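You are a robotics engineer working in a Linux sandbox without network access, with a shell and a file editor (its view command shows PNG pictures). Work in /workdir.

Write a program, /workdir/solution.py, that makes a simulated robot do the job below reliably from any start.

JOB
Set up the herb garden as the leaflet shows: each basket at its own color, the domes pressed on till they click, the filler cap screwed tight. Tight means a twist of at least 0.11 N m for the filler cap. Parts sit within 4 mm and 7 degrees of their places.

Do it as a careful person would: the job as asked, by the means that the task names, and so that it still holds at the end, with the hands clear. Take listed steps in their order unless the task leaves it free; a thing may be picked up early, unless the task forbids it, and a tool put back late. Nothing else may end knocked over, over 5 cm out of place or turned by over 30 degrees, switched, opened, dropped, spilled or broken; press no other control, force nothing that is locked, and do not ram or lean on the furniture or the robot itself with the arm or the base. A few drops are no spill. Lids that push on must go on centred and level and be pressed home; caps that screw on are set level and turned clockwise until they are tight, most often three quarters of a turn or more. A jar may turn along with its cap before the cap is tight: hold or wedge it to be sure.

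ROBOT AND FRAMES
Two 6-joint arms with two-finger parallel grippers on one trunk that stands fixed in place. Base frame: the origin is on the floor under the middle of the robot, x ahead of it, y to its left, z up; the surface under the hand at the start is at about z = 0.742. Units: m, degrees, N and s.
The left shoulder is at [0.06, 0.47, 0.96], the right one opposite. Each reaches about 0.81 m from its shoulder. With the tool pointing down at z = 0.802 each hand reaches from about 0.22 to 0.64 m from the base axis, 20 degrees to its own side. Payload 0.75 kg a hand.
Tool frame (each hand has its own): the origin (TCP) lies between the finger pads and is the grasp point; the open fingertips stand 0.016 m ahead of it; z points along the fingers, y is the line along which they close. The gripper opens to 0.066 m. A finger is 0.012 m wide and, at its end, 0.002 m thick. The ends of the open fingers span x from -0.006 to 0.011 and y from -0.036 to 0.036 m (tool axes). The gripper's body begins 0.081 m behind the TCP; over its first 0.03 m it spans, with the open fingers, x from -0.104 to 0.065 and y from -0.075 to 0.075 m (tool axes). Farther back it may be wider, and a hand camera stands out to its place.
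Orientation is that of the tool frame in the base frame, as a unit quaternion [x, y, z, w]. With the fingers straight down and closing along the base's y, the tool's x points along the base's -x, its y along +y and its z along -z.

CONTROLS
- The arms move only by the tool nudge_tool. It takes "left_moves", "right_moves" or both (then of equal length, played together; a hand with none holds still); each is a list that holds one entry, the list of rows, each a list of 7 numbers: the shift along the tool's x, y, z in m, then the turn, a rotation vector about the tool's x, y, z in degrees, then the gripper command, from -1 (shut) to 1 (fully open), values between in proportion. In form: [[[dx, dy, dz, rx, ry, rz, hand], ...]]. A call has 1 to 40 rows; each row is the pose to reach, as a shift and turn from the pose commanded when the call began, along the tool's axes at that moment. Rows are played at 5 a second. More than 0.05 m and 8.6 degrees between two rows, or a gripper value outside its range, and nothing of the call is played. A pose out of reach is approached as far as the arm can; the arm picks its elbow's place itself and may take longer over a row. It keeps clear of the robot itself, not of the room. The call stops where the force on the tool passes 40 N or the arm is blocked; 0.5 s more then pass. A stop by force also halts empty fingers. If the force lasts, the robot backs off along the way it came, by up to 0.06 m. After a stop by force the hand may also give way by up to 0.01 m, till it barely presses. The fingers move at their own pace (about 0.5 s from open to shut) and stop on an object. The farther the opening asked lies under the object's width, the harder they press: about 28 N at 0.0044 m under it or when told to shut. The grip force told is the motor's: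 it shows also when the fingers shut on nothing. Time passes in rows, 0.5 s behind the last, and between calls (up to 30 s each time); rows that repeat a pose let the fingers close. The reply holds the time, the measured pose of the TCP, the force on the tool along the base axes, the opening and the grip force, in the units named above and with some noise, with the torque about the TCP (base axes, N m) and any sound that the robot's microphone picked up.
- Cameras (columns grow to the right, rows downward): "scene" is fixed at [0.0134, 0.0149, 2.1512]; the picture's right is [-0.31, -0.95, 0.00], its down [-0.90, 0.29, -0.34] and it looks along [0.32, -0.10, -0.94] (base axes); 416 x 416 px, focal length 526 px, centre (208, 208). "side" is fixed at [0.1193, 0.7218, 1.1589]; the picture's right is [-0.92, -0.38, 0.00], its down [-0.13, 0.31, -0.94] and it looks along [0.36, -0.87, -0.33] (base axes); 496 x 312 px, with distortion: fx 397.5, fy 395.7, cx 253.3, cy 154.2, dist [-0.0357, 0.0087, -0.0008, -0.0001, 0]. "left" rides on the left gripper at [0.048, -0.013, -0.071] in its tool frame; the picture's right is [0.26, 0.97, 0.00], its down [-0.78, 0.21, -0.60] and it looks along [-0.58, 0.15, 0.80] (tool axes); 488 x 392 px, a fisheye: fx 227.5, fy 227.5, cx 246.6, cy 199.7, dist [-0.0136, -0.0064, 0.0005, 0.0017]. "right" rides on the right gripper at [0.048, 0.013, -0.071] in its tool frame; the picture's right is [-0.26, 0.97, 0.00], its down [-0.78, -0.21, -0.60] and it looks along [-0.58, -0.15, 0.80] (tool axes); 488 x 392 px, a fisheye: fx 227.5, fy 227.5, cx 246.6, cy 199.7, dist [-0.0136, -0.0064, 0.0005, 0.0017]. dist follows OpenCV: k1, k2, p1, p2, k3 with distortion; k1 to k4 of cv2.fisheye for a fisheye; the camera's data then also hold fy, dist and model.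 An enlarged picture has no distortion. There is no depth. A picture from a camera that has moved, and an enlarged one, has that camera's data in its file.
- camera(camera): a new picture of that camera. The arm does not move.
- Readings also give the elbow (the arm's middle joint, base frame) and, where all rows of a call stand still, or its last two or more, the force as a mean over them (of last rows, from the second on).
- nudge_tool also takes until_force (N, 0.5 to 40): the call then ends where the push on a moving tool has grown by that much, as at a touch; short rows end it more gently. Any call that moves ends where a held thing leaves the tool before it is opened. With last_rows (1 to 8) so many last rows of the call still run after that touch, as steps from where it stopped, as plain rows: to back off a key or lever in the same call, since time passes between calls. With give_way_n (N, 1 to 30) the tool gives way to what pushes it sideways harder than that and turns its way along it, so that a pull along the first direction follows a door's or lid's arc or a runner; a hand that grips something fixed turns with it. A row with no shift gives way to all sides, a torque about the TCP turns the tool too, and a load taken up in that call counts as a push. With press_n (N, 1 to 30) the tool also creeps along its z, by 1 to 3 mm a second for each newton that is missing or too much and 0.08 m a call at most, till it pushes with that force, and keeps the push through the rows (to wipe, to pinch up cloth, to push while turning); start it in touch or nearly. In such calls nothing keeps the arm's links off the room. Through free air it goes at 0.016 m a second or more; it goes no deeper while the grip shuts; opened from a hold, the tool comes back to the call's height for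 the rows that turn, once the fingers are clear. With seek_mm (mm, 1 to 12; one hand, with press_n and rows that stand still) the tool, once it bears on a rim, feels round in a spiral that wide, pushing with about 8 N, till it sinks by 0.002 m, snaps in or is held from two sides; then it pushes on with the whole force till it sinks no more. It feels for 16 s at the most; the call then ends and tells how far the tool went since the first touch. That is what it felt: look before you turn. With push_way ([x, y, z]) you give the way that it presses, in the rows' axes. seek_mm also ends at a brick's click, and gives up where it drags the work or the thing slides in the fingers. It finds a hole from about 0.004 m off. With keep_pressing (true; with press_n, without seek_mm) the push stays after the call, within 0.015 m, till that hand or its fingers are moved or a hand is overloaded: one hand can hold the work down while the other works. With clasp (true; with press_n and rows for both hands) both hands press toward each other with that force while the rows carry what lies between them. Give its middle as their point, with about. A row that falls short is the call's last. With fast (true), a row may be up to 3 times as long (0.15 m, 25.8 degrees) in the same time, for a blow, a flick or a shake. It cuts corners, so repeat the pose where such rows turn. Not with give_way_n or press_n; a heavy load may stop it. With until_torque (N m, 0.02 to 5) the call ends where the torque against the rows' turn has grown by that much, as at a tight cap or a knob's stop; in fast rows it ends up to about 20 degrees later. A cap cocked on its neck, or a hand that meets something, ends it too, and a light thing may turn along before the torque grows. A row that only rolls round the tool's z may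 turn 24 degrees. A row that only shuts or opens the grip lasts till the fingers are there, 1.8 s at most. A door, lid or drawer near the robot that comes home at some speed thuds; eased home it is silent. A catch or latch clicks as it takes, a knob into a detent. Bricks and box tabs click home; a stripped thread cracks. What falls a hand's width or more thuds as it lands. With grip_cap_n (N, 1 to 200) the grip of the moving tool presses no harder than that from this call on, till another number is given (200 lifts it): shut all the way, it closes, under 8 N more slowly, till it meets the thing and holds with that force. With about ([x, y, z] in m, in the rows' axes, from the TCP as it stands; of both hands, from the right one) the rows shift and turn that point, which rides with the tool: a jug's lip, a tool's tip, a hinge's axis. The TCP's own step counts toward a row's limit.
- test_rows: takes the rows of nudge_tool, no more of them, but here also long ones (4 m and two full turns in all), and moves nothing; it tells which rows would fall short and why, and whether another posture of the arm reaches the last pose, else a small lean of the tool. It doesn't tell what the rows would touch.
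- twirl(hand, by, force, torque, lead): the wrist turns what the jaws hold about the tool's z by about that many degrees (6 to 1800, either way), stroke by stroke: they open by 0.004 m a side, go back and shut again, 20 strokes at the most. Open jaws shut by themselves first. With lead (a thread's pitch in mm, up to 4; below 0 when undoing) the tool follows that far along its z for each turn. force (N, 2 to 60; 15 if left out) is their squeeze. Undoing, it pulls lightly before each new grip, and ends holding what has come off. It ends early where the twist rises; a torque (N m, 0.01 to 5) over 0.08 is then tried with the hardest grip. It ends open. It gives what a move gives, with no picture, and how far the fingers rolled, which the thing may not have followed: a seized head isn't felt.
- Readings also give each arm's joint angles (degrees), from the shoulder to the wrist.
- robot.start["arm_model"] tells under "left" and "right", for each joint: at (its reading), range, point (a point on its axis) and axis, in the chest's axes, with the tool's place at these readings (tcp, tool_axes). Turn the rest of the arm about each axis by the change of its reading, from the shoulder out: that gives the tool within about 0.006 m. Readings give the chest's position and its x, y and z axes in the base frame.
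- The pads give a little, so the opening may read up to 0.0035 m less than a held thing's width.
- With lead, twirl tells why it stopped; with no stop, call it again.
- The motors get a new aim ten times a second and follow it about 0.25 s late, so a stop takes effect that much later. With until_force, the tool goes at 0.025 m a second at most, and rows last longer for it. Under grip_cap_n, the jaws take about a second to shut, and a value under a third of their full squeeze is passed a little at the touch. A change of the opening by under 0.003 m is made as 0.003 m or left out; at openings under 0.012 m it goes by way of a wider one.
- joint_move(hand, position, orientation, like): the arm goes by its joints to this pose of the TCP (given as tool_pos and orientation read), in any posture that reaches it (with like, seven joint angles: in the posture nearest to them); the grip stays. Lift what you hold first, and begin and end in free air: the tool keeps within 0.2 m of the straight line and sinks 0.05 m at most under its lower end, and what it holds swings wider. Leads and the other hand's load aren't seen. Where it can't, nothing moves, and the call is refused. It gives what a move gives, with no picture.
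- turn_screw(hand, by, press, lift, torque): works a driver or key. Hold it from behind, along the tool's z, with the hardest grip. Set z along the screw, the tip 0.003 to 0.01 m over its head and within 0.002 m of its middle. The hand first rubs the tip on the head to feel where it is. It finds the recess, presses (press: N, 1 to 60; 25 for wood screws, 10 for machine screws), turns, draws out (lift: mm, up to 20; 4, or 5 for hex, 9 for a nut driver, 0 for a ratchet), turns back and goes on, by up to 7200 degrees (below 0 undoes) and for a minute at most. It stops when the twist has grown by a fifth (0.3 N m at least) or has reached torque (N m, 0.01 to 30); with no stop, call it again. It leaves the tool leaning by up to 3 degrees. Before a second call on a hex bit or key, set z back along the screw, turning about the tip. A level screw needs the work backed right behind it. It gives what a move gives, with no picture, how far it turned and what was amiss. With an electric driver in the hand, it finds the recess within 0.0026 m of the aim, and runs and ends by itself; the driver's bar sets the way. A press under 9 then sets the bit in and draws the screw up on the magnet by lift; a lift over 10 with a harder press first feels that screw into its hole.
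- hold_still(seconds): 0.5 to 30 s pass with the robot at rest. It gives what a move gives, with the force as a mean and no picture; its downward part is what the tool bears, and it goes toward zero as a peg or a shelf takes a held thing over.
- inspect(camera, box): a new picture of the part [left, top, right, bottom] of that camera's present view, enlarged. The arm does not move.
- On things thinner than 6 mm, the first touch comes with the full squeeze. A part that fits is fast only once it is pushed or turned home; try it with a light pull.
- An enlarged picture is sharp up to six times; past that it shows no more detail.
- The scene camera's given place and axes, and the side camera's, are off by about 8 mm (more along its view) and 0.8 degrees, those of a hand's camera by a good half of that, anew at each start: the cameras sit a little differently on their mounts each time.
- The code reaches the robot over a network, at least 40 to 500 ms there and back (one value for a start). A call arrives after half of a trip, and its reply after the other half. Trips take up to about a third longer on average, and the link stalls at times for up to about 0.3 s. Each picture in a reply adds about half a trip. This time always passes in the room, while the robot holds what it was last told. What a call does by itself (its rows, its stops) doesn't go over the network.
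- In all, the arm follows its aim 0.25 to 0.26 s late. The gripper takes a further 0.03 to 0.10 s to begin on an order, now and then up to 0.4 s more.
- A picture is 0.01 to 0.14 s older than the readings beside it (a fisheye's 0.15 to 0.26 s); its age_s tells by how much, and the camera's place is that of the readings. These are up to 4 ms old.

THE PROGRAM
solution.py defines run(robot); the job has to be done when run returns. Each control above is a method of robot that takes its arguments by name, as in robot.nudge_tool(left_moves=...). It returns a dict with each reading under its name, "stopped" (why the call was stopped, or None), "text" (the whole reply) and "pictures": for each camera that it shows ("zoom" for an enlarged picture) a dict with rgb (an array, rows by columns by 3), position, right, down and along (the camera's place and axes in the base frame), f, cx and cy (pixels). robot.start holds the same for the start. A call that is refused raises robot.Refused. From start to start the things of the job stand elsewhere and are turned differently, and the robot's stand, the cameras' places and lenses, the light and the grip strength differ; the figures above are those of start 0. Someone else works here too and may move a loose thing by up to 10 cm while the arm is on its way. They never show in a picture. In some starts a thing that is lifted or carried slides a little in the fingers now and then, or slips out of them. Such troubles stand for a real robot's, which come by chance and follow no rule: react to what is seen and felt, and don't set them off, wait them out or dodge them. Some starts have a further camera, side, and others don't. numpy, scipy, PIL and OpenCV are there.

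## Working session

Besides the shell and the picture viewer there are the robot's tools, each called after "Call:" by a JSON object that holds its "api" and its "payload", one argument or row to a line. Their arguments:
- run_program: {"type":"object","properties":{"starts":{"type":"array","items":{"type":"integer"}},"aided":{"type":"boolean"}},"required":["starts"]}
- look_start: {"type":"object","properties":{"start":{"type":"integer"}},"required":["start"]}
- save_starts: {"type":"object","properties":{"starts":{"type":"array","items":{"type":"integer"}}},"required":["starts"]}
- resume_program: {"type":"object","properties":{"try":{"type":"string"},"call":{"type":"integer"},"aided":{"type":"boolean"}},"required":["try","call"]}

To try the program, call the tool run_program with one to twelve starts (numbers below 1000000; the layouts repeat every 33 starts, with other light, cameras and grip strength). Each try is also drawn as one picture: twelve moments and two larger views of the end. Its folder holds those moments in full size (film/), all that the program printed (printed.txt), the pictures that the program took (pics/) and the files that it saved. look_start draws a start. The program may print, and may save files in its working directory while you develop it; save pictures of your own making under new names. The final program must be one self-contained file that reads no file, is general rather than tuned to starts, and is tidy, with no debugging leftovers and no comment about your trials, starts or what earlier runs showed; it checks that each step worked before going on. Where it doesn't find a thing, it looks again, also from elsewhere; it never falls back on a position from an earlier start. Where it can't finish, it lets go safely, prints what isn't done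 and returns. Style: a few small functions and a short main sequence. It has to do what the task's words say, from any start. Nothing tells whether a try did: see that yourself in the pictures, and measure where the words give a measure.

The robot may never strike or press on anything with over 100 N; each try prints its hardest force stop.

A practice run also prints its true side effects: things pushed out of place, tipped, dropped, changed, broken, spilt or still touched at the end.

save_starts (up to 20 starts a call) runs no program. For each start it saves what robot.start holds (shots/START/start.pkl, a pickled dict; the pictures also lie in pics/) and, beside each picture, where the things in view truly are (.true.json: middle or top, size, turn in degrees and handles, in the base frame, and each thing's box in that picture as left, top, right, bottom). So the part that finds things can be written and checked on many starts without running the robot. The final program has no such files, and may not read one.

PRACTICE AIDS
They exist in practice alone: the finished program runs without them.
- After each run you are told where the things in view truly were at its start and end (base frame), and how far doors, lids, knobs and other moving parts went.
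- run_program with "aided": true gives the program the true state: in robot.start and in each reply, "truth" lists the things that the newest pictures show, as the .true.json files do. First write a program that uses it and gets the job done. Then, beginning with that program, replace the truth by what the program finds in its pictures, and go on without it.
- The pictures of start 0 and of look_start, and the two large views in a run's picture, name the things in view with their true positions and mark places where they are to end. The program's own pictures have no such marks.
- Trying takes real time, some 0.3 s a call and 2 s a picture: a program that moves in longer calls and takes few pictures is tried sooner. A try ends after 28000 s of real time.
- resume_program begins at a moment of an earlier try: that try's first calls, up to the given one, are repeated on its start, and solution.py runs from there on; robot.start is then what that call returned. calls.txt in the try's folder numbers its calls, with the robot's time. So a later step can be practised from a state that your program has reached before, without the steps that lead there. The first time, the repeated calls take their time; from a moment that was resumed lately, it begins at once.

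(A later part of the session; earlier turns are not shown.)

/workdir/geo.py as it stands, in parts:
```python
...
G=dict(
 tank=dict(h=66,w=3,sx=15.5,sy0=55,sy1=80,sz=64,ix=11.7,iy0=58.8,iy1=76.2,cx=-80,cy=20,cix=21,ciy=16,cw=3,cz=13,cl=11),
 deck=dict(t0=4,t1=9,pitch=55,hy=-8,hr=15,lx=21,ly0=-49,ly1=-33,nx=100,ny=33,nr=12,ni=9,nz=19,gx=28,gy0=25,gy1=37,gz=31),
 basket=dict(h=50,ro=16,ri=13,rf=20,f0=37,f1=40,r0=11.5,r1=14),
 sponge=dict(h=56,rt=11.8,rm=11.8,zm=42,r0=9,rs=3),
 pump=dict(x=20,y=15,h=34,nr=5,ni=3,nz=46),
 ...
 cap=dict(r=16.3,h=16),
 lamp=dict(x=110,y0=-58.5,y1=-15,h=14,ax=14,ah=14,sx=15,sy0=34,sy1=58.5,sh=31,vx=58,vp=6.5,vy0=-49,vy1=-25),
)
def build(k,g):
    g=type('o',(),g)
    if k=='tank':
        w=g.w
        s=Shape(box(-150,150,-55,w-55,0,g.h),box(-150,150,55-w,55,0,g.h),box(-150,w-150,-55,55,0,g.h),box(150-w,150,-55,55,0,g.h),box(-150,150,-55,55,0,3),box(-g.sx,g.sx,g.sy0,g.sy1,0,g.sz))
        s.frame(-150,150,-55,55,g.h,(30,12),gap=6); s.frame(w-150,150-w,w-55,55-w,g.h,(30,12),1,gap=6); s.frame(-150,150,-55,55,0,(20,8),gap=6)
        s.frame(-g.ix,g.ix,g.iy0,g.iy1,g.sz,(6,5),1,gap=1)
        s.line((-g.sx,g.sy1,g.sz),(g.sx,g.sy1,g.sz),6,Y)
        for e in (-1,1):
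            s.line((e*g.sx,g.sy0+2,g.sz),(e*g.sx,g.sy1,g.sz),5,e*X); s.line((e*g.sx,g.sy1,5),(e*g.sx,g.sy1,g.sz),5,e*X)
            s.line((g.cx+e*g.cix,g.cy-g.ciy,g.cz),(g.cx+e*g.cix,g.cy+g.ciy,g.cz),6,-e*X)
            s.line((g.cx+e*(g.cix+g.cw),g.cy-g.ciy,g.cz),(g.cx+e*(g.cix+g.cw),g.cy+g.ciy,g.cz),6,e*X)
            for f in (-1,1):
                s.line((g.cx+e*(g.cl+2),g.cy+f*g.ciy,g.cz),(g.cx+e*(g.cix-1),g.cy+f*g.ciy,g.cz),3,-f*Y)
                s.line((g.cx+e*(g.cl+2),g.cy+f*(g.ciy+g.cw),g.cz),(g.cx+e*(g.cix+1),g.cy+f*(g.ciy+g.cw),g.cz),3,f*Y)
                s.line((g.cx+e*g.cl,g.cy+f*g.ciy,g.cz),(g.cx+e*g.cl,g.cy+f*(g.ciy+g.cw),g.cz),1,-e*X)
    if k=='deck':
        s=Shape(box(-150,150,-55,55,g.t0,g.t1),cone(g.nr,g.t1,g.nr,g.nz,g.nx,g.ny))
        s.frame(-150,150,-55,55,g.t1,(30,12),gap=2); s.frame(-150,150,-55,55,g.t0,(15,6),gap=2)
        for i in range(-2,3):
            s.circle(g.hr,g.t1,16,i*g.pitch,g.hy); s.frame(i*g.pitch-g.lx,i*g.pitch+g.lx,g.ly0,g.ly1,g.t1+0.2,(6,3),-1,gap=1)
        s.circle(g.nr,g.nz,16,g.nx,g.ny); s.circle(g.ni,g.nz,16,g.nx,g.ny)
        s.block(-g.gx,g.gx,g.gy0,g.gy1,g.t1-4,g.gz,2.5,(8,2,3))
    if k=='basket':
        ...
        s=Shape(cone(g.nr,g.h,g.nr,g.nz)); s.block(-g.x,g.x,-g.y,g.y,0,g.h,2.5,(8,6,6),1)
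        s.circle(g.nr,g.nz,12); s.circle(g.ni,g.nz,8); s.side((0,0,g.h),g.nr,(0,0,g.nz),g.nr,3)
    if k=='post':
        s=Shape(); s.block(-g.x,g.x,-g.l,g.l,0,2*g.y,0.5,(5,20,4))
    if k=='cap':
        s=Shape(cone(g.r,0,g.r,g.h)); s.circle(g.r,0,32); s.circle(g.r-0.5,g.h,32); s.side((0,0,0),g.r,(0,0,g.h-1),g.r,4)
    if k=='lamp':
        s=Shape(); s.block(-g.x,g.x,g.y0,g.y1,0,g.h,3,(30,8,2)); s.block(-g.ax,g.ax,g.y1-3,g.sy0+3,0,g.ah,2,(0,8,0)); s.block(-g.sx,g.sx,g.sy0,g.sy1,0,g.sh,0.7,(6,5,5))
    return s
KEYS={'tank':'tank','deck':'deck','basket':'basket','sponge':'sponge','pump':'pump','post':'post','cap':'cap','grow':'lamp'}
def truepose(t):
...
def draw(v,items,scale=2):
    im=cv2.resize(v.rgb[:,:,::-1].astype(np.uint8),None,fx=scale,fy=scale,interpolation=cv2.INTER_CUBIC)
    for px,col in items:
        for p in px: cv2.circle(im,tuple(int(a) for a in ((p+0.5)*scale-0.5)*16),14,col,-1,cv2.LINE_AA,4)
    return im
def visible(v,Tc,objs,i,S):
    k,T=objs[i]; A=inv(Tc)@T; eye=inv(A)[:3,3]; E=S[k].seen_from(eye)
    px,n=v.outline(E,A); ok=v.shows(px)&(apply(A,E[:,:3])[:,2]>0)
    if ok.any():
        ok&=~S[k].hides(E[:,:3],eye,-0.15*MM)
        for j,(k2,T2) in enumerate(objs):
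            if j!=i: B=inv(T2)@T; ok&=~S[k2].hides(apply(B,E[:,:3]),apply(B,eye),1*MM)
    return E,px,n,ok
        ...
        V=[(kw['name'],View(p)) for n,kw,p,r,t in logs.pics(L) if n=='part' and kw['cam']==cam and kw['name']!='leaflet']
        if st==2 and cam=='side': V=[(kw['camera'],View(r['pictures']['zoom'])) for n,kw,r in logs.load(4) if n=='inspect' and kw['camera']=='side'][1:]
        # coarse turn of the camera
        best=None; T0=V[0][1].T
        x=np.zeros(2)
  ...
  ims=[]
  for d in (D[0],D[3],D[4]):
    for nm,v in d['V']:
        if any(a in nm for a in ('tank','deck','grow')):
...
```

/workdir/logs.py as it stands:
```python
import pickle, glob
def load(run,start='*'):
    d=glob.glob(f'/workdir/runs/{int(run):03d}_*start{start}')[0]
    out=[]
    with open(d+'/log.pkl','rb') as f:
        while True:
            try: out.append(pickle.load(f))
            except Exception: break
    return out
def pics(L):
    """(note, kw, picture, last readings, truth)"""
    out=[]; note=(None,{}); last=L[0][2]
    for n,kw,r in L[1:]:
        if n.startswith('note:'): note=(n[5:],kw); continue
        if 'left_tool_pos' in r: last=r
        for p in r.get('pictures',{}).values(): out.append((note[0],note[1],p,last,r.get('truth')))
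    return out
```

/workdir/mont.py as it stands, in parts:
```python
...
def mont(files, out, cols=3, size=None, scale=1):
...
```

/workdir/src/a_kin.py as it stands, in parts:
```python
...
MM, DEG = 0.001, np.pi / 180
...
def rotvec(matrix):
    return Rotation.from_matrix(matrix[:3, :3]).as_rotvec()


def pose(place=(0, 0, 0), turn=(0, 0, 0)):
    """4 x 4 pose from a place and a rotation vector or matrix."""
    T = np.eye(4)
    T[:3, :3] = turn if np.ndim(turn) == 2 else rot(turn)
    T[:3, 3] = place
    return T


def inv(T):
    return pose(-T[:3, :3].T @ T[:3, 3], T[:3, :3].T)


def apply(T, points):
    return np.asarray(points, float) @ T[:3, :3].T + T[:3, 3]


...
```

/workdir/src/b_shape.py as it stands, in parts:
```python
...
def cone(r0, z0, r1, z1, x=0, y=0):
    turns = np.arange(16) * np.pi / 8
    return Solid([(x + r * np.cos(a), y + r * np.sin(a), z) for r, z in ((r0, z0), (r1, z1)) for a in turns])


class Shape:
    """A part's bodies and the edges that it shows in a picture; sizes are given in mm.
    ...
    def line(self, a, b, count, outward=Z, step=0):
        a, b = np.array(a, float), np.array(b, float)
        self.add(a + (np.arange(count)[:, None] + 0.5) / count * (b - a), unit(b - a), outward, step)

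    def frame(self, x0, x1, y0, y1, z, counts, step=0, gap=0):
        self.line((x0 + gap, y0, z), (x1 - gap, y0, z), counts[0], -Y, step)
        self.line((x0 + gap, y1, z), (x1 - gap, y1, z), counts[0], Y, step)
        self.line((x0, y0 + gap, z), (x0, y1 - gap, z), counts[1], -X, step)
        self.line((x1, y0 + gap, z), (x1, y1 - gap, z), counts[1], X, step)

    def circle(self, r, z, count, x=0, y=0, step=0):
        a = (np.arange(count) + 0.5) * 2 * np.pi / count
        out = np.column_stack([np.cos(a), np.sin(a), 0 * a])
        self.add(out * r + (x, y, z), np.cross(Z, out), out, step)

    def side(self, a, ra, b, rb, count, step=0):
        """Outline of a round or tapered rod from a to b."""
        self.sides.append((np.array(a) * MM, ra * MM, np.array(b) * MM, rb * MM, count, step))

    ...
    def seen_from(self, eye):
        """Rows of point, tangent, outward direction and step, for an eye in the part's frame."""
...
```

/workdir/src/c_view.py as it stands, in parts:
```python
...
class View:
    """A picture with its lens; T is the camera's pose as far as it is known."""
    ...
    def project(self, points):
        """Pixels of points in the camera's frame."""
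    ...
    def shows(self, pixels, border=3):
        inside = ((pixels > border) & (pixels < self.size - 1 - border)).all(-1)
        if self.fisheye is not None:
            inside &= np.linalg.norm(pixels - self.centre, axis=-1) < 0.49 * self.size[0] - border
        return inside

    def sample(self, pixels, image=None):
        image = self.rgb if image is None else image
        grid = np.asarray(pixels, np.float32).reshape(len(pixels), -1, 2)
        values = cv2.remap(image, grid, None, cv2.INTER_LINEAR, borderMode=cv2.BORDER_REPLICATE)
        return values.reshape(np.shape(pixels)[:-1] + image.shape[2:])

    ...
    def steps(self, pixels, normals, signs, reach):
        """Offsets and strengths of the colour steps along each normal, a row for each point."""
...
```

View /workdir/v/a.png

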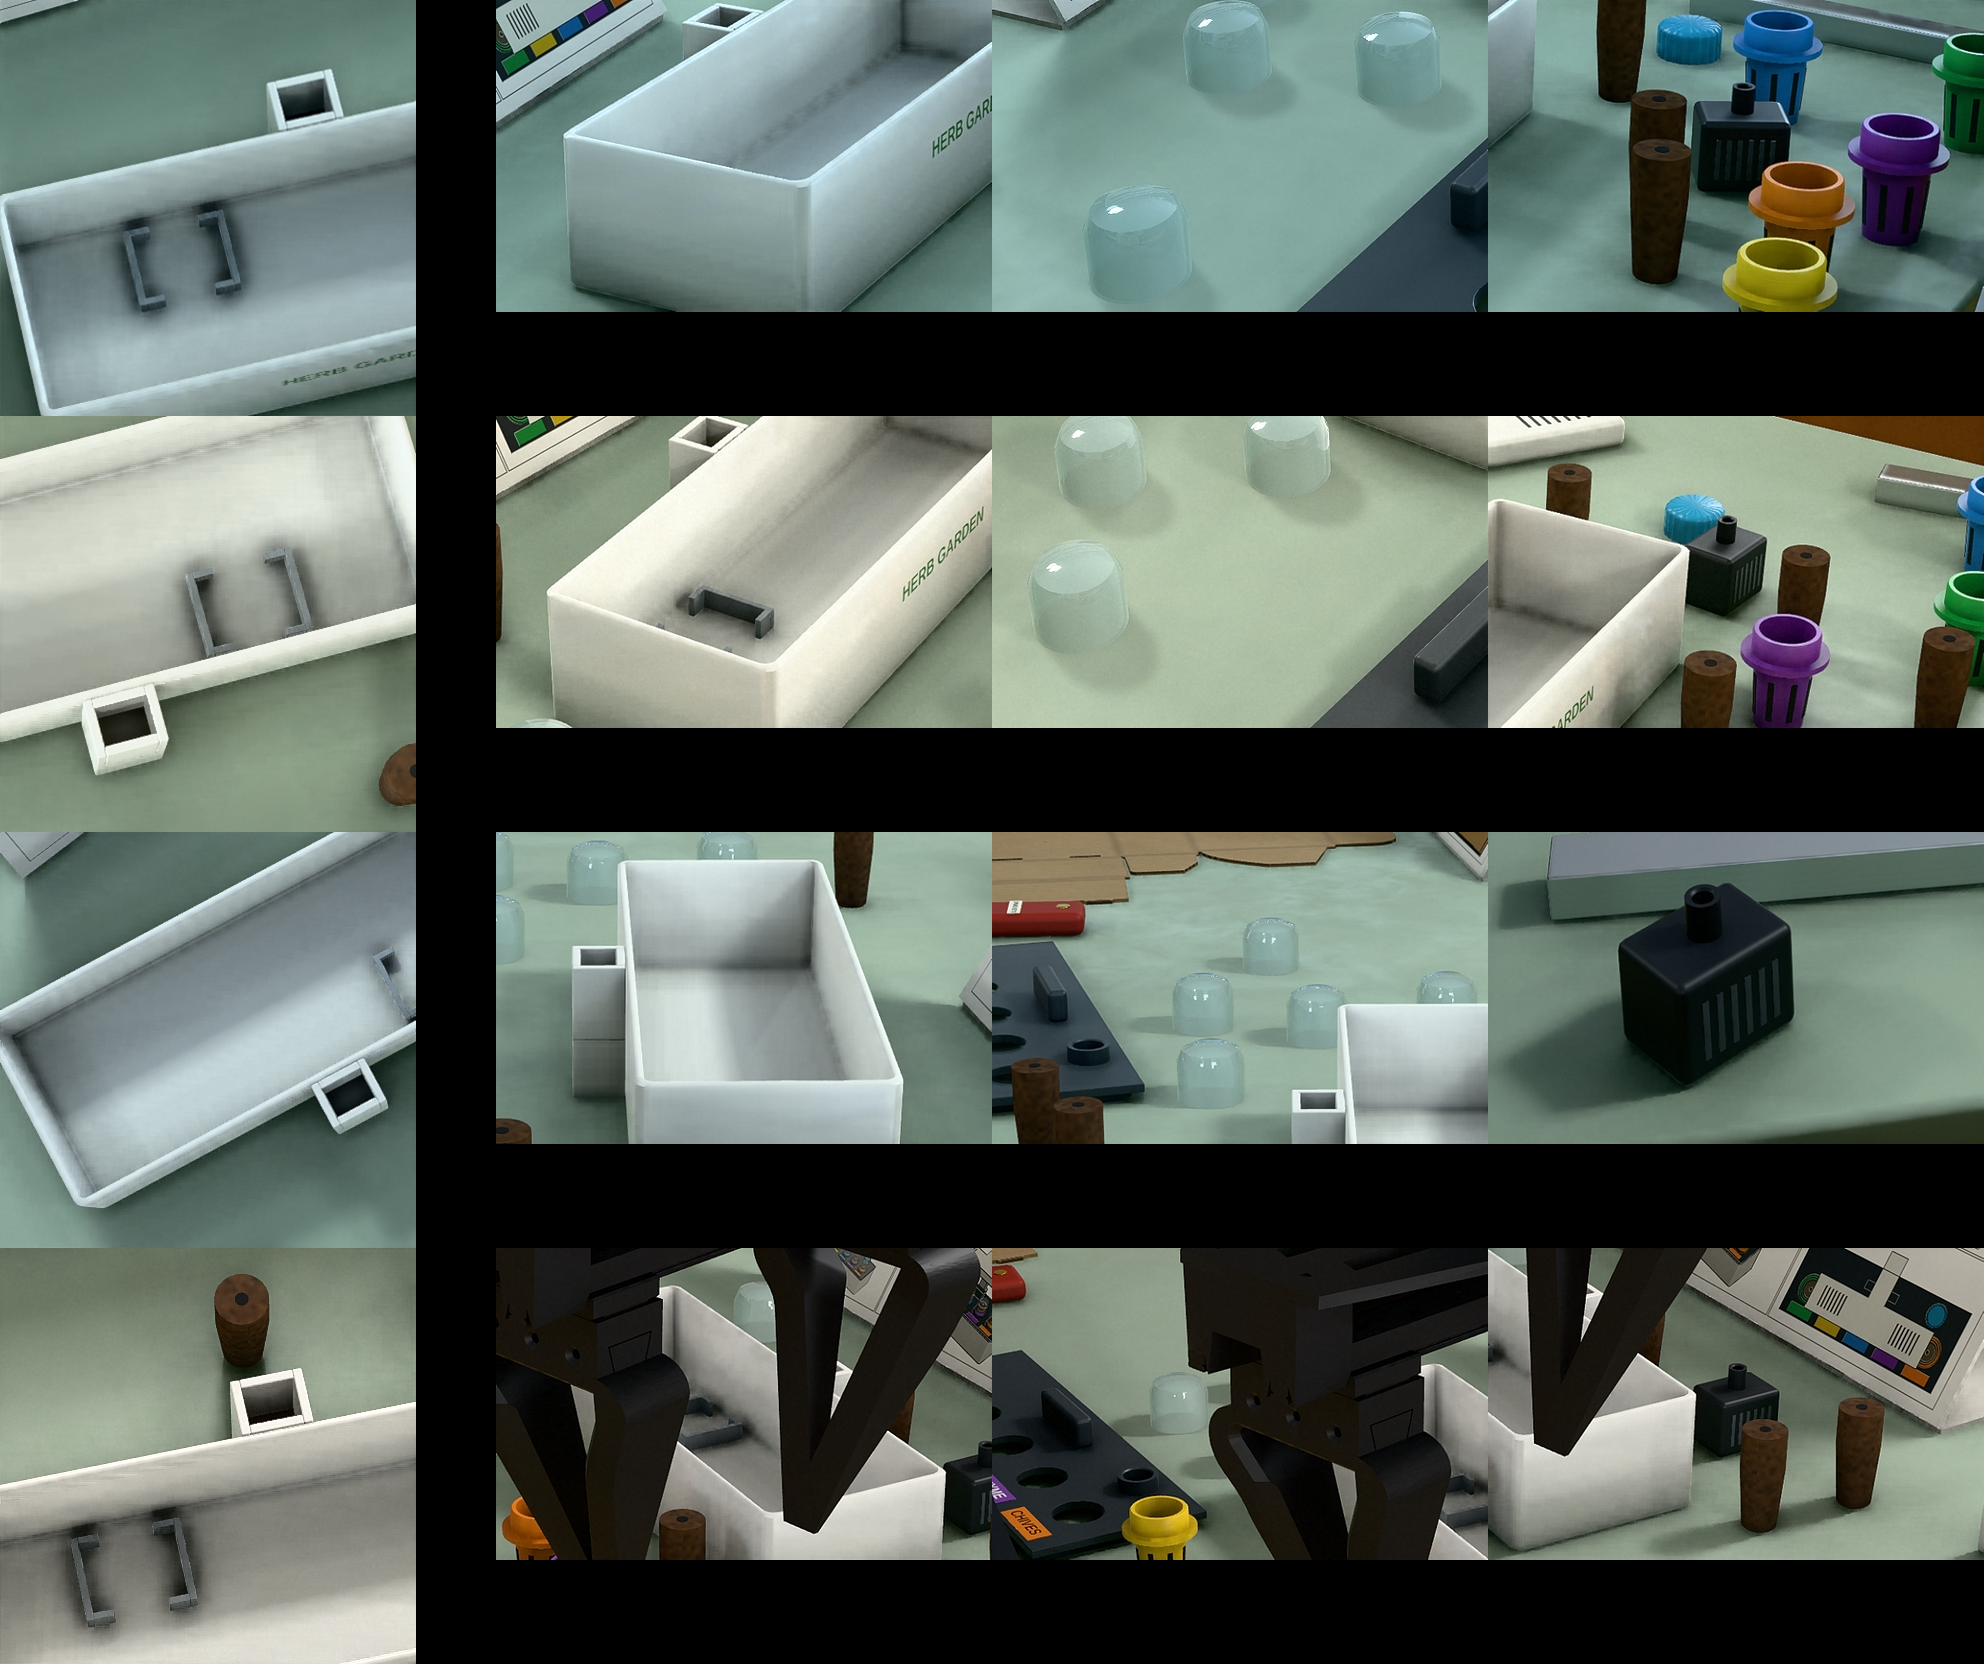

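```bash
cd /workdir && rm v/a.png && python3 - <<'E'
s=open('geo.py').read()
a=s.index("        if st==2 and cam=='side'"); b=s.index("\n",a)
s=s[:a]+"""        if st==2 and cam=='side':
            import json
            V=[(nm,View({**json.load(open(f'runs/004_start2/pics/{i:03d}_zoom.json')),'rgb':cv2.imread(f'runs/004_start2/pics/{i:03d}_zoom.png')[:,:,::-1]})) for i,nm in ((10,'tank'),(12,'pump'),(15,'deck'),(17,'sponge'),(19,'yellow'),(21,'post'),(23,'grow'),(25,'cap'))]"""+s[b:]
s=s[:s.index("  ims=[]\n  for d in (D[0]")]
open('geo.py','w').write(s)
E
python3 geo.py >/dev/null; cat > geo2.py <<'E'
from geo import *
import copy, os
D=pickle.load(open('geo0.pkl','rb'))
for d in D:
    V=[]
    for n,x in d['V']: v=View.__new__(View); v.__dict__=x; V.append((n,v))
    d['V']=V
OB={d['st']:list(d['objs']) for d in D}; OB0=copy.deepcopy(OB)
exec(open('geo_init.py').read())
gi={}; n=0
for k,g in G.items():
    for p in g: gi[k,p]=n; n+=1
for d in D: d['i']=n; n+=6
oi={}
for st in OB: oi[st]=n; n+=16*6
for it,reach in enumerate([5,4,3,3,2.5,2,2,1.5,1.2,1,0.8,0.6,0.6,0.5]):
    S={k:build(k,g) for k,g in G.items()}; dS={(k,p):build(k,{**G[k],p:G[k][p]+0.01}) for k,p in gi}
    H=np.zeros((n,n)); b=np.zeros(n); allr=[]
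    for d in D:
        objs=OB[d['st']]
        for nm,v in d['V']:
            for i,(k,T) in enumerate(objs):
                E,px,nr,ok=visible(v,d['T'],objs,i,S)
                if ok.sum()<5: continue
                A=inv(d['T'])@T; eye=inv(A)[:3,3]; sc=v.f[0]/A[2,3]*MM
                px,nr,P=px[ok],nr[ok],E[ok,:3]
                off,stg=v.steps(px,nr,E[ok,9],reach*sc+1); w=np.minimum(stg,0.1)*np.exp(-0.5*(off/(reach*sc*0.6+.5))**2); j=w.argmax(1); ar=np.arange(len(j))
                r=off[ar,j]; w=(stg[ar,j]>0.012)/(1+(r/(0.3*reach*sc+.2))**2)**2; allr+=list(r[w>0.1])
                cols=[];idx=[]
                for m in range(6):
                    e=np.zeros(6); e[m]=1e-6; U=pose(e[:3],e[3:])
                    cols+=[((v.project(apply(inv(U)@A,P))-px)*nr).sum(1)/1e-6,((v.project(apply(A@U,P))-px)*nr).sum(1)/1e-6]; idx+=[d['i']+m,oi[d['st']]+6*i+m]
                if it>=2:
                  for p in G[k]:
                    cols.append(((v.project(apply(A,dS[k,p].seen_from(eye)[ok,:3]))-px)*nr).sum(1)/0.01); idx.append(gi[k,p])
                J=np.array(cols).T; H[np.ix_(idx,idx)]+=J.T@(J*w[:,None]); b[idx]+=J.T@(w*r)
    for (k,p),i in gi.items(): H[i,i]+=1e6 if (k,p) in FIX else 1
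    for d in D:
        s=slice(d['i'],d['i']+6); W=1/np.array([.01]*3+[.015]*3)**2; e=inv(d['T'])@d['T0']; H[s,s]+=np.diag(W); b[s]+=W*np.r_[e[:3,3],rotvec(e)]
    for st in OB:
        for i in range(16):
            s=slice(oi[st]+6*i,oi[st]+6*i+6); W=1/np.array([.0003,.0003,.00002,1e-5,1e-5,.005] if OB[st][i][0]!='lamp' else [.0003,.0003,.0003,.03,1e-5,.005])**2; e=inv(OB[st][i][1])@OB0[st][i][1]; H[s,s]+=np.diag(W); b[s]+=W*np.r_[e[:3,3],rotvec(e)]
    x=np.linalg.solve(H,b)
    for (k,p),i in gi.items(): G[k][p]+=x[i]
    for d in D: d['T']=d['T']@pose(x[d['i']:][:3],x[d['i']:][3:6])
    for st in OB: OB[st]=[(k,T@pose(x[oi[st]+6*i:][:3],x[oi[st]+6*i:][3:6])) for i,(k,T) in enumerate(OB[st])]
print(len(allr),np.std(allr))
for k,g in G.items(): print(k,' '.join(f'{p}={v:.1f}' for p,v in g.items()))
for d in D: e=inv(d['T0'])@d['T']; print(d['st'],d['cam'],e[:3,3]/MM,rotvec(e)/DEG)
for st in OB: e=inv(OB0[st][14][1])@OB[st][14][1]; print('lamp',e[:3,3]/MM,rotvec(e)/DEG)
pickle.dump((G,OB,{(d['st'],d['cam']):d['T'] for d in D}),open('geo1.pkl','wb'))
S={k:build(k,g) for k,g in G.items()}
ims=[]
for di,names in SHOW:
    d=D[di]
    for nm,v in d['V']:
        if any(a in nm for a in names):
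            ims.append(draw(v,[((lambda a:a[1][a[3]])(visible(v,d['T'],OB[d['st']],i,S)),(0,0,255)) for i in range(16)],1.3))
mont.mont(ims,'v/a.png',3)
E
cat > geo_init.py <<'E'
FIX=[]
SHOW=[(0,('socket','deck','grow')),(4,('deck',)),(5,('deck',)),(7,('grow',))]
E
time python3 geo2.py
```

```text
20889 0.26610915901985727
tank h=65.2 w=3.8 sx=15.4 sy0=55.0 sy1=80.0 sz=65.5 ix=11.4 iy0=59.3 iy1=76.0 cx=-78.9 cy=19.6 cix=20.6 ciy=16.5 cw=3.1 cz=12.9 cl=12.3
deck t0=6.2 t1=10.6 pitch=57.0 hy=-11.8 hr=15.5 lx=22.2 ly0=-51.9 ly1=-36.6 nx=100.2 ny=33.1 nr=12.0 ni=8.8 nz=19.4 gx=29.2 gy0=22.2 gy1=34.4 gz=30.5
basket h=49.9 ro=15.5 ri=13.4 rf=21.0 f0=35.8 f1=38.8 r0=12.3 r1=14.7
sponge h=55.8 rt=11.7 rm=11.8 zm=33.8 r0=9.0 rs=3.0
pump x=19.8 y=14.8 h=33.6 nr=5.0 ni=2.9 nz=45.7
post x=10.9 y=7.8 l=79.7
cap r=16.5 h=15.2
lamp x=110.0 y0=-58.3 y1=-15.4 h=16.3 ax=15.2 ah=15.7 sx=15.3 sy0=33.4 sy1=58.4 sh=31.4 vx=58.0 vp=6.5 vy0=-49.0 vy1=-25.0
0 scene [ 4.99  3.59 -1.32] [ 0.33 -0.66  0.35]
0 side [-2.98  0.93 -7.54] [-0.6   0.01 -0.17]
5 scene [ 5.02 -3.06  1.15] [-0.2   0.15 -0.54]
5 side [1.01 5.63 5.88] [-0.13  0.38 -0.06]
8 scene [-6.94  2.12 12.45] [-0.26  0.04 -0.18]
8 side [ 8.19  3.37 -2.99] [ 0.05  0.05 -0.41]
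2 scene [-2.86 -1.56 -0.04] [ 0.77  0.28 -0.52]
2 side [ 4.81 -3.34 -4.84] [-0.18 -0.13  0.13]
lamp [-0.33 -0.37  0.17] [-0.73  0.    0.4 ]
lamp [0.17 0.16 0.18] [-0.37 -0.   -0.35]
lamp [-0.11  0.19  0.28] [-0.25  0.   -0.43]
lamp [ 0.2   0.02 -0.11] [-0.27 -0.   -0.13]
real	0m31.869s
user	0m31.933s
sys	0m0.136s
```

View /workdir/v/a.png

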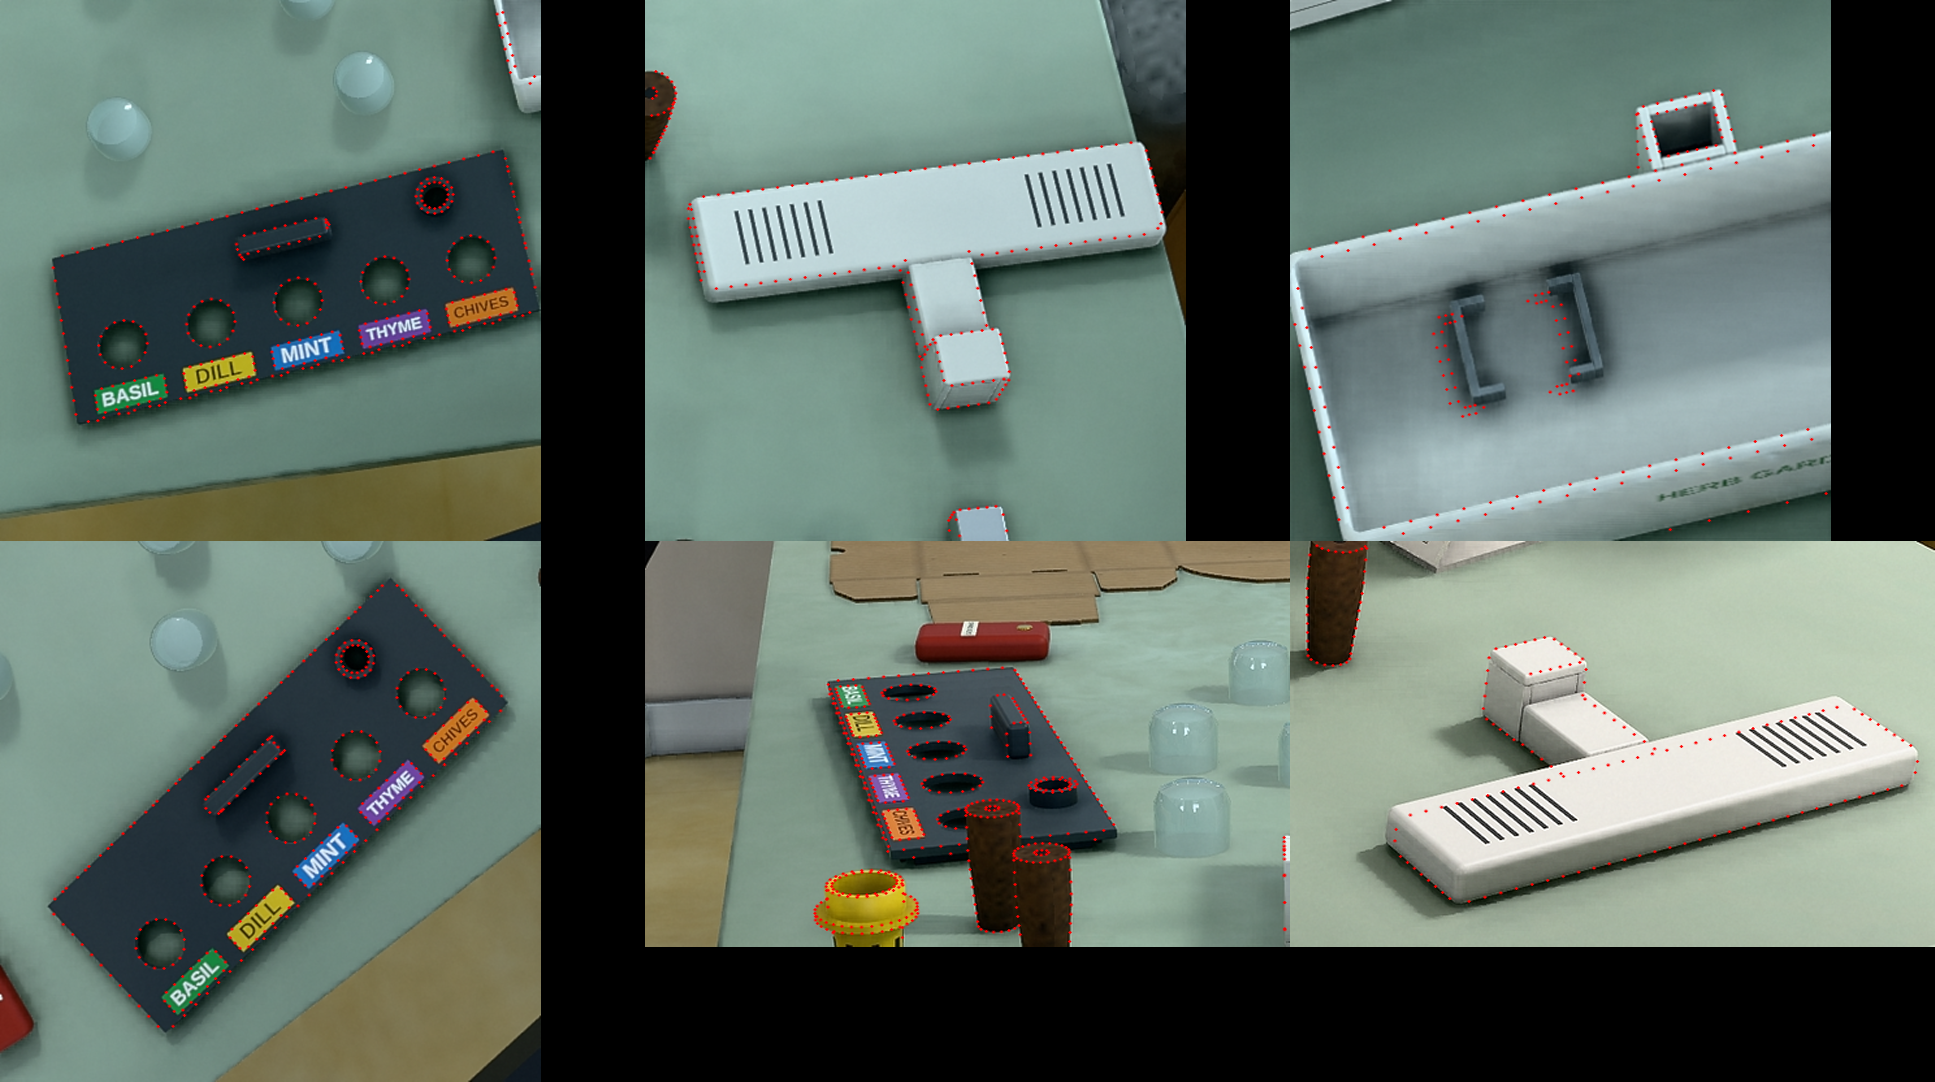

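```bash
cd /workdir && python3 - <<'E'
s=open('geo.py').read()
s=s.replace("    return s\nKEYS","""        for e in (-1,1):
            for i in range(7):
                x=e*(g.vx+i*g.vp); s.frame(x-g.vw,x+g.vw,g.vy0,g.vy1,g.h+0.2,(1,3),1,gap=0)
    if k=='dome':
        s=Shape(cone(g.r0,0,g.r1,g.z1),cone(g.r1,g.z1,g.r2,g.z2),cone(g.r2,g.z2,g.r3,g.z3))
        s.circle(g.r0,0,24); s.side((0,0,0),g.r0,(0,0,g.z1),g.r1,8); s.side((0,0,g.z1),g.r1,(0,0,g.z2),g.r2,2); s.circle(g.r2,g.z2,24); s.circle(g.r3,g.z3,24)
    return s
KEYS""").replace("vy1=-25),","vy1=-25,vw=0.8),\n dome=dict(r0=18,r1=17.5,z1=27,r2=15,z2=33,r3=9,z3=36),")
open('geo.py','w').write(s)
s=open('geo2.py').read()
s=s.replace("n+=16*6","n+=len(OB[st])*6").replace("for i in range(16)","for i in range(len(OB[st]))",1).replace("for i in range(16)]","for i in range(len(OB[d['st']]))]")
s=s.replace("e=inv(OB[st][i][1])@OB0","W[:2]*=1e-3 if i>15 else 1; e=inv(OB[st][i][1])@OB0")
s=s.replace("[5,4,3,3,2.5,2,2,1.5,1.2,1,0.8,0.6,0.6,0.5]","[3,3,3,2.5,2,2,1.5,1.2,1,0.8,0.6,0.6,0.5]")
open('geo2.py','w').write(s)
E
cp geo1.pkl geo1a.pkl
cat > geo_init.py <<'E'
FIX=[]
SHOW=[(0,('socket','grow')),(1,('dome',)),(3,('dome','socket')),(7,('yellow',))]
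G1,OB,CT=pickle.load(open('geo1a.pkl','rb'))
for k in G1: G[k].update(G1[k])
G['tank'].update(cx=-70,cy=20,h=65.7); G['lamp'].update(vx=48,vp=7,vy0=-49.5,vy1=-24.5)
for d in D:
    d['T']=CT[d['st'],d['cam']]
    if d['cam']=='scene':
        v=View(logs.pics(logs.load(6,d['st']))[0][2]); z=OB[d['st']][0][1][2,3]
        xs,ys=np.meshgrid(np.arange(0.25,0.72,0.002),np.arange(-0.05,0.5,0.002),indexing='ij')
        P=np.stack([xs,ys,0*xs+z+0.02],-1); px=v.project(apply(inv(d['T']),P)); c=np.log(v.sample(px)+5)
        f=c[...,2]-c[...,1]; g=c[...,0]-c[...,1]; f-=np.median(f); g-=np.median(g); m=((f>0.04)&(abs(g)<0.09)&(c[...,1]>4.8)&v.shows(px)).astype(np.uint8)
        m=cv2.morphologyEx(m,cv2.MORPH_CLOSE,np.ones((3,3))); m=cv2.morphologyEx(m,cv2.MORPH_OPEN,np.ones((9,9))); nn,lab,stt,cen=cv2.connectedComponentsWithStats(m)
        for a,c in zip(stt[1:],cen[1:]):
            if 150<a[4]<420:
                o=('dome',pose((0.25+c[1]*0.002,-0.05+c[0]*0.002,z))); OB[d['st']].append(o); OB0[d['st']].append(o)
        print(d['st'],len(OB[d['st']]))
E
time python3 geo2.py | grep -v "scene\|side"
```

```text
0 21
5 21
8 21
2 21
24064 0.26793267820033073
tank h=65.1 w=3.8 sx=15.4 sy0=55.0 sy1=79.9 sz=65.5 ix=11.4 iy0=59.3 iy1=76.0 cx=-70.2 cy=20.3 cix=20.8 ciy=16.7 cw=3.5 cz=13.3 cl=12.5
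deck t0=6.1 t1=10.5 pitch=57.0 hy=-11.8 hr=15.5 lx=22.2 ly0=-52.0 ly1=-36.6 nx=100.1 ny=33.2 nr=12.2 ni=8.9 nz=19.4 gx=29.4 gy0=22.2 gy1=34.3 gz=30.6
basket h=49.8 ro=15.5 ri=13.4 rf=21.0 f0=35.7 f1=38.7 r0=12.4 r1=14.7
sponge h=55.7 rt=11.7 rm=11.8 zm=33.8 r0=9.1 rs=3.0
pump x=19.8 y=14.8 h=33.5 nr=5.0 ni=2.9 nz=45.7
post x=10.8 y=7.8 l=79.7
cap r=16.5 h=15.1
lamp x=109.7 y0=-58.3 y1=-15.4 h=17.2 ax=15.5 ah=17.9 sx=15.3 sy0=33.6 sy1=58.4 sh=31.1 vx=50.0 vp=6.7 vy0=-47.6 vy1=-23.2 vw=1.0
dome r0=18.7 r1=18.3 z1=21.4 r2=15.7 z2=32.8 r3=8.6 z3=36.0
lamp [-0.3  -0.24 -0.07] [-0.04  0.    0.41]
lamp [0.27 0.22 0.21] [-0.   0.  -0.4]
lamp [-0.45 -0.04  0.93] [-0.26  0.   -0.47]
lamp [ 0.2   0.07 -0.04] [ 0.01  0.   -0.18]
real	0m43.516s
user	0m43.145s
sys	0m0.268s
```

View /workdir/v/a.png

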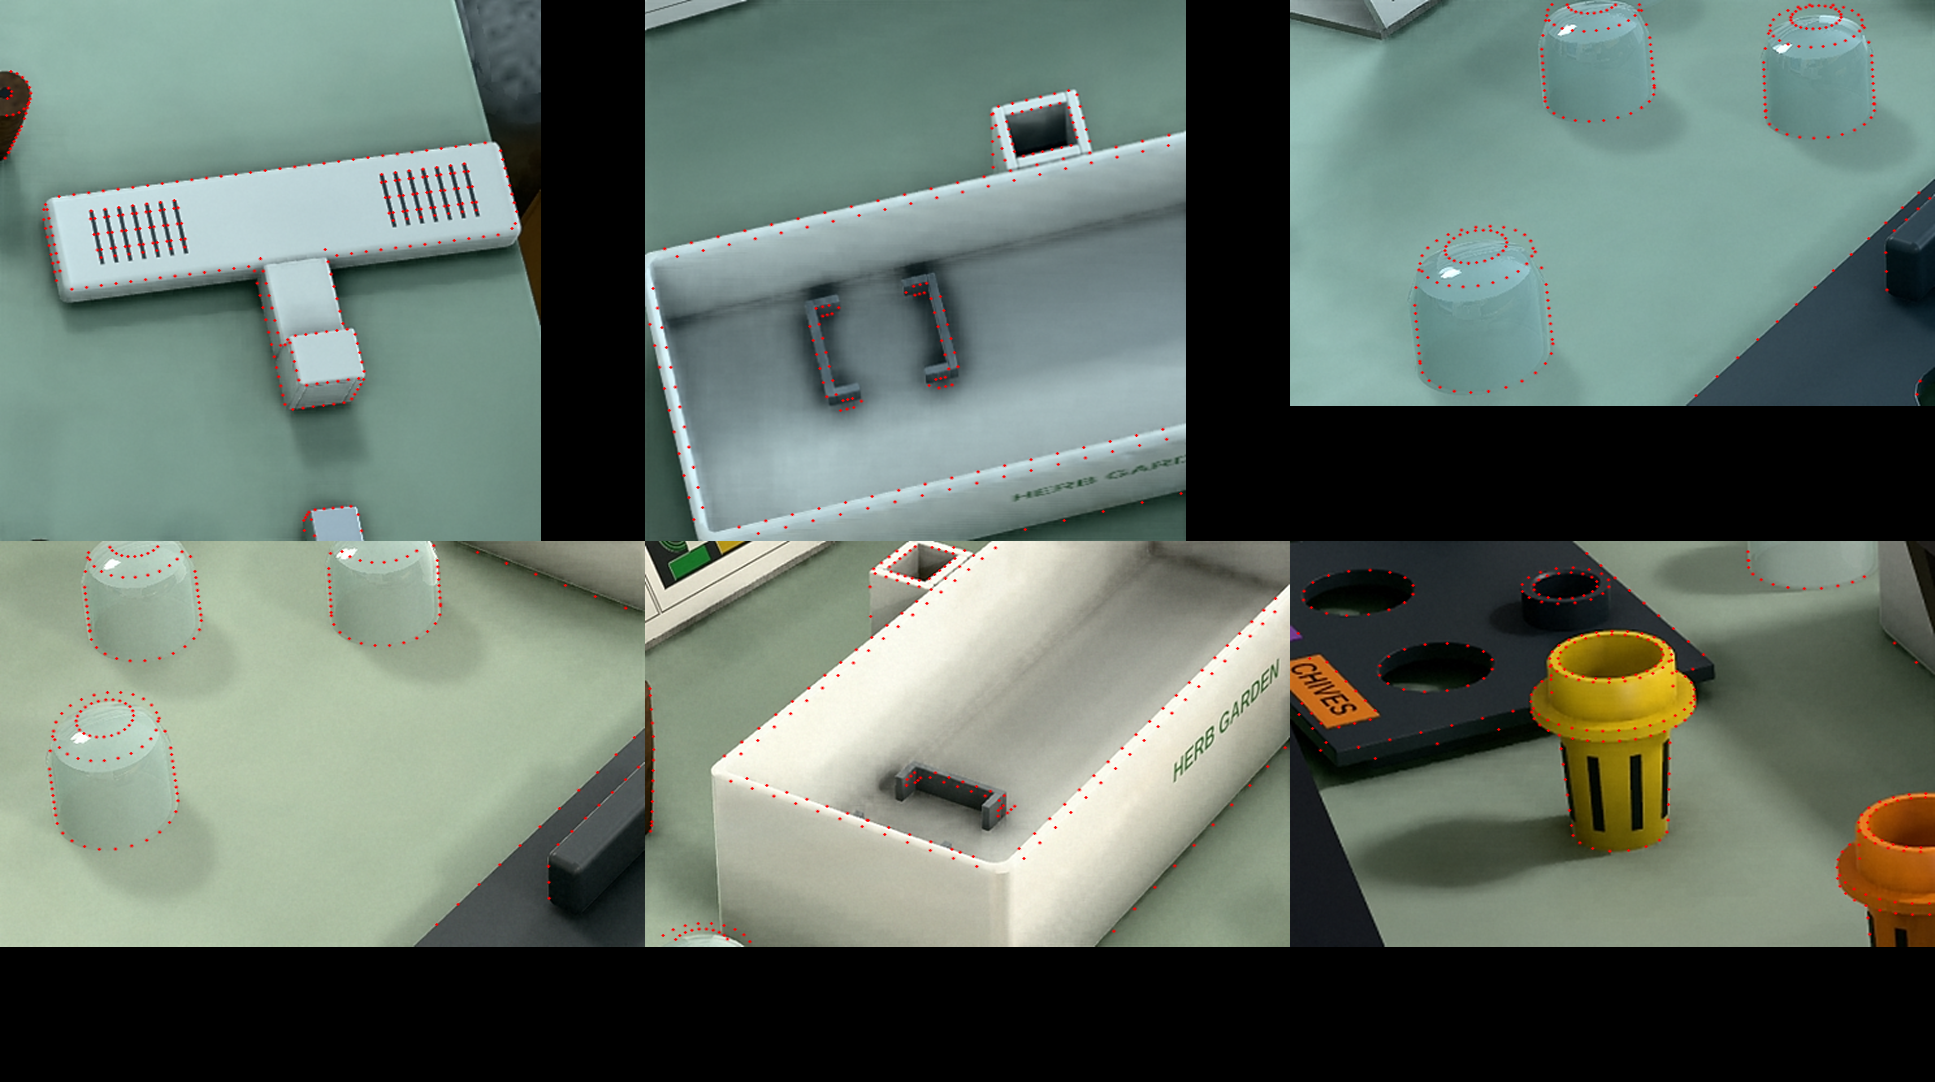

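```bash
cd /workdir && sed -i "s/G\['tank'\].update(cx=-70,cy=20,h=65.7); G\['lamp'\].update(vx=48,vp=7,vy0=-49.5,vy1=-24.5)/G['tank'].update(cx=-70,cy=24,h=65.7,ciy=15.7,cw=3,cz=13.3); G['lamp'].update(vx=50,vp=6.67,vy0=-50,vy1=-24,h=16.5,ah=16.5); G['dome'].update(r0=19,r1=18.8,z1=23,r2=16,z2=29,r3=9,z3=32)/; s/(7,('yellow',))/(7,('grow',))/" geo_init.py && sed -i 's/\[3,3,3,2.5,2,2,1.5,1.2,1,0.8,0.6,0.6,0.5\]/[3,2,2,2,1.5,1.5,1.2,1,0.8,0.6,0.6,0.5]/' geo2.py && python3 geo2.py | grep "^tank\|^lamp\|^dome" && python3 -c "
import cv2; a=cv2.imread('v/a.png'); cv2.imwrite('v/a.png',cv2.resize(a,None,fx=.8,fy=.8,interpolation=cv2.INTER_AREA))"
```

```text
tank h=65.2 w=3.8 sx=15.4 sy0=55.0 sy1=79.9 sz=65.5 ix=11.3 iy0=59.3 iy1=76.0 cx=-70.2 cy=24.0 cix=20.9 ciy=15.9 cw=3.2 cz=13.6 cl=12.1
lamp x=109.7 y0=-58.3 y1=-15.5 h=17.2 ax=15.5 ah=17.9 sx=15.3 sy0=33.6 sy1=58.4 sh=31.1 vx=50.0 vp=6.7 vy0=-47.7 vy1=-22.9 vw=1.0
dome r0=19.1 r1=18.4 z1=22.9 r2=16.0 z2=28.6 r3=8.8 z3=32.1
lamp [-0.3  -0.25 -0.02] [0.04 0.   0.41]
lamp [0.27 0.21 0.19] [-0.02  0.   -0.4 ]
lamp [-0.44 -0.05  0.95] [-0.3   0.   -0.47]
lamp [ 0.2   0.09 -0.05] [-0.01  0.   -0.17]
```

View /workdir/v/a.png

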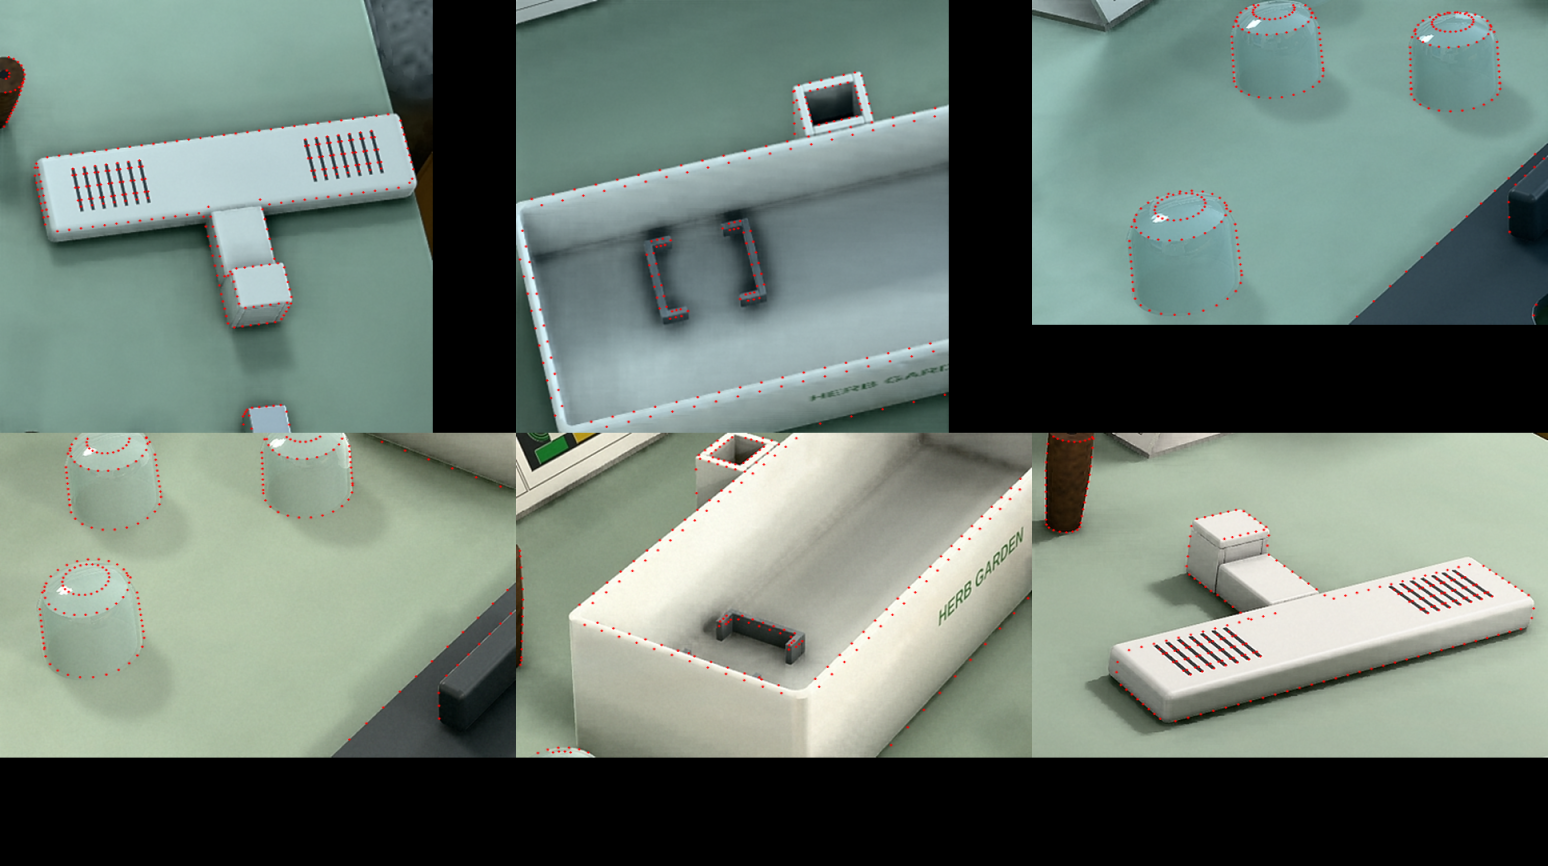

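```bash
cd /workdir && python3 - <<'E'
import logs, mont, cv2, numpy as np
P=[(p,r) for n,kw,p,r,t in logs.pics(logs.load(6,5)) if n=='finger']
ims=[]
print([ (r['left_grip_width']) for p,r in P[:6]])
for k in (0,2):
    im=((P[k][0]['rgb'][:,:,::-1]/255)**0.55*255).astype(np.uint8); im=cv2.resize(im,None,fx=3,fy=3,interpolation=cv2.INTER_CUBIC)
    for x in range(0,488,50): cv2.line(im,(3*x+1,330),(3*x+1,1200),(0,0,255),1); cv2.putText(im,str(x),(3*x+3,350),0,.5,(0,0,255),1)
    for y in range(150,392,50): cv2.line(im,(0,3*y+1),(1500,3*y+1),(0,0,255),1); cv2.putText(im,str(y),(3,3*y),0,.5,(0,0,255),1)
    ims.append(im[330:1130])
mont.mont(ims,'v/a.png',1)
E
```

```text
[0.0659, 0.0499, 0.033, 0.023, 0.0122, 0.0]
```

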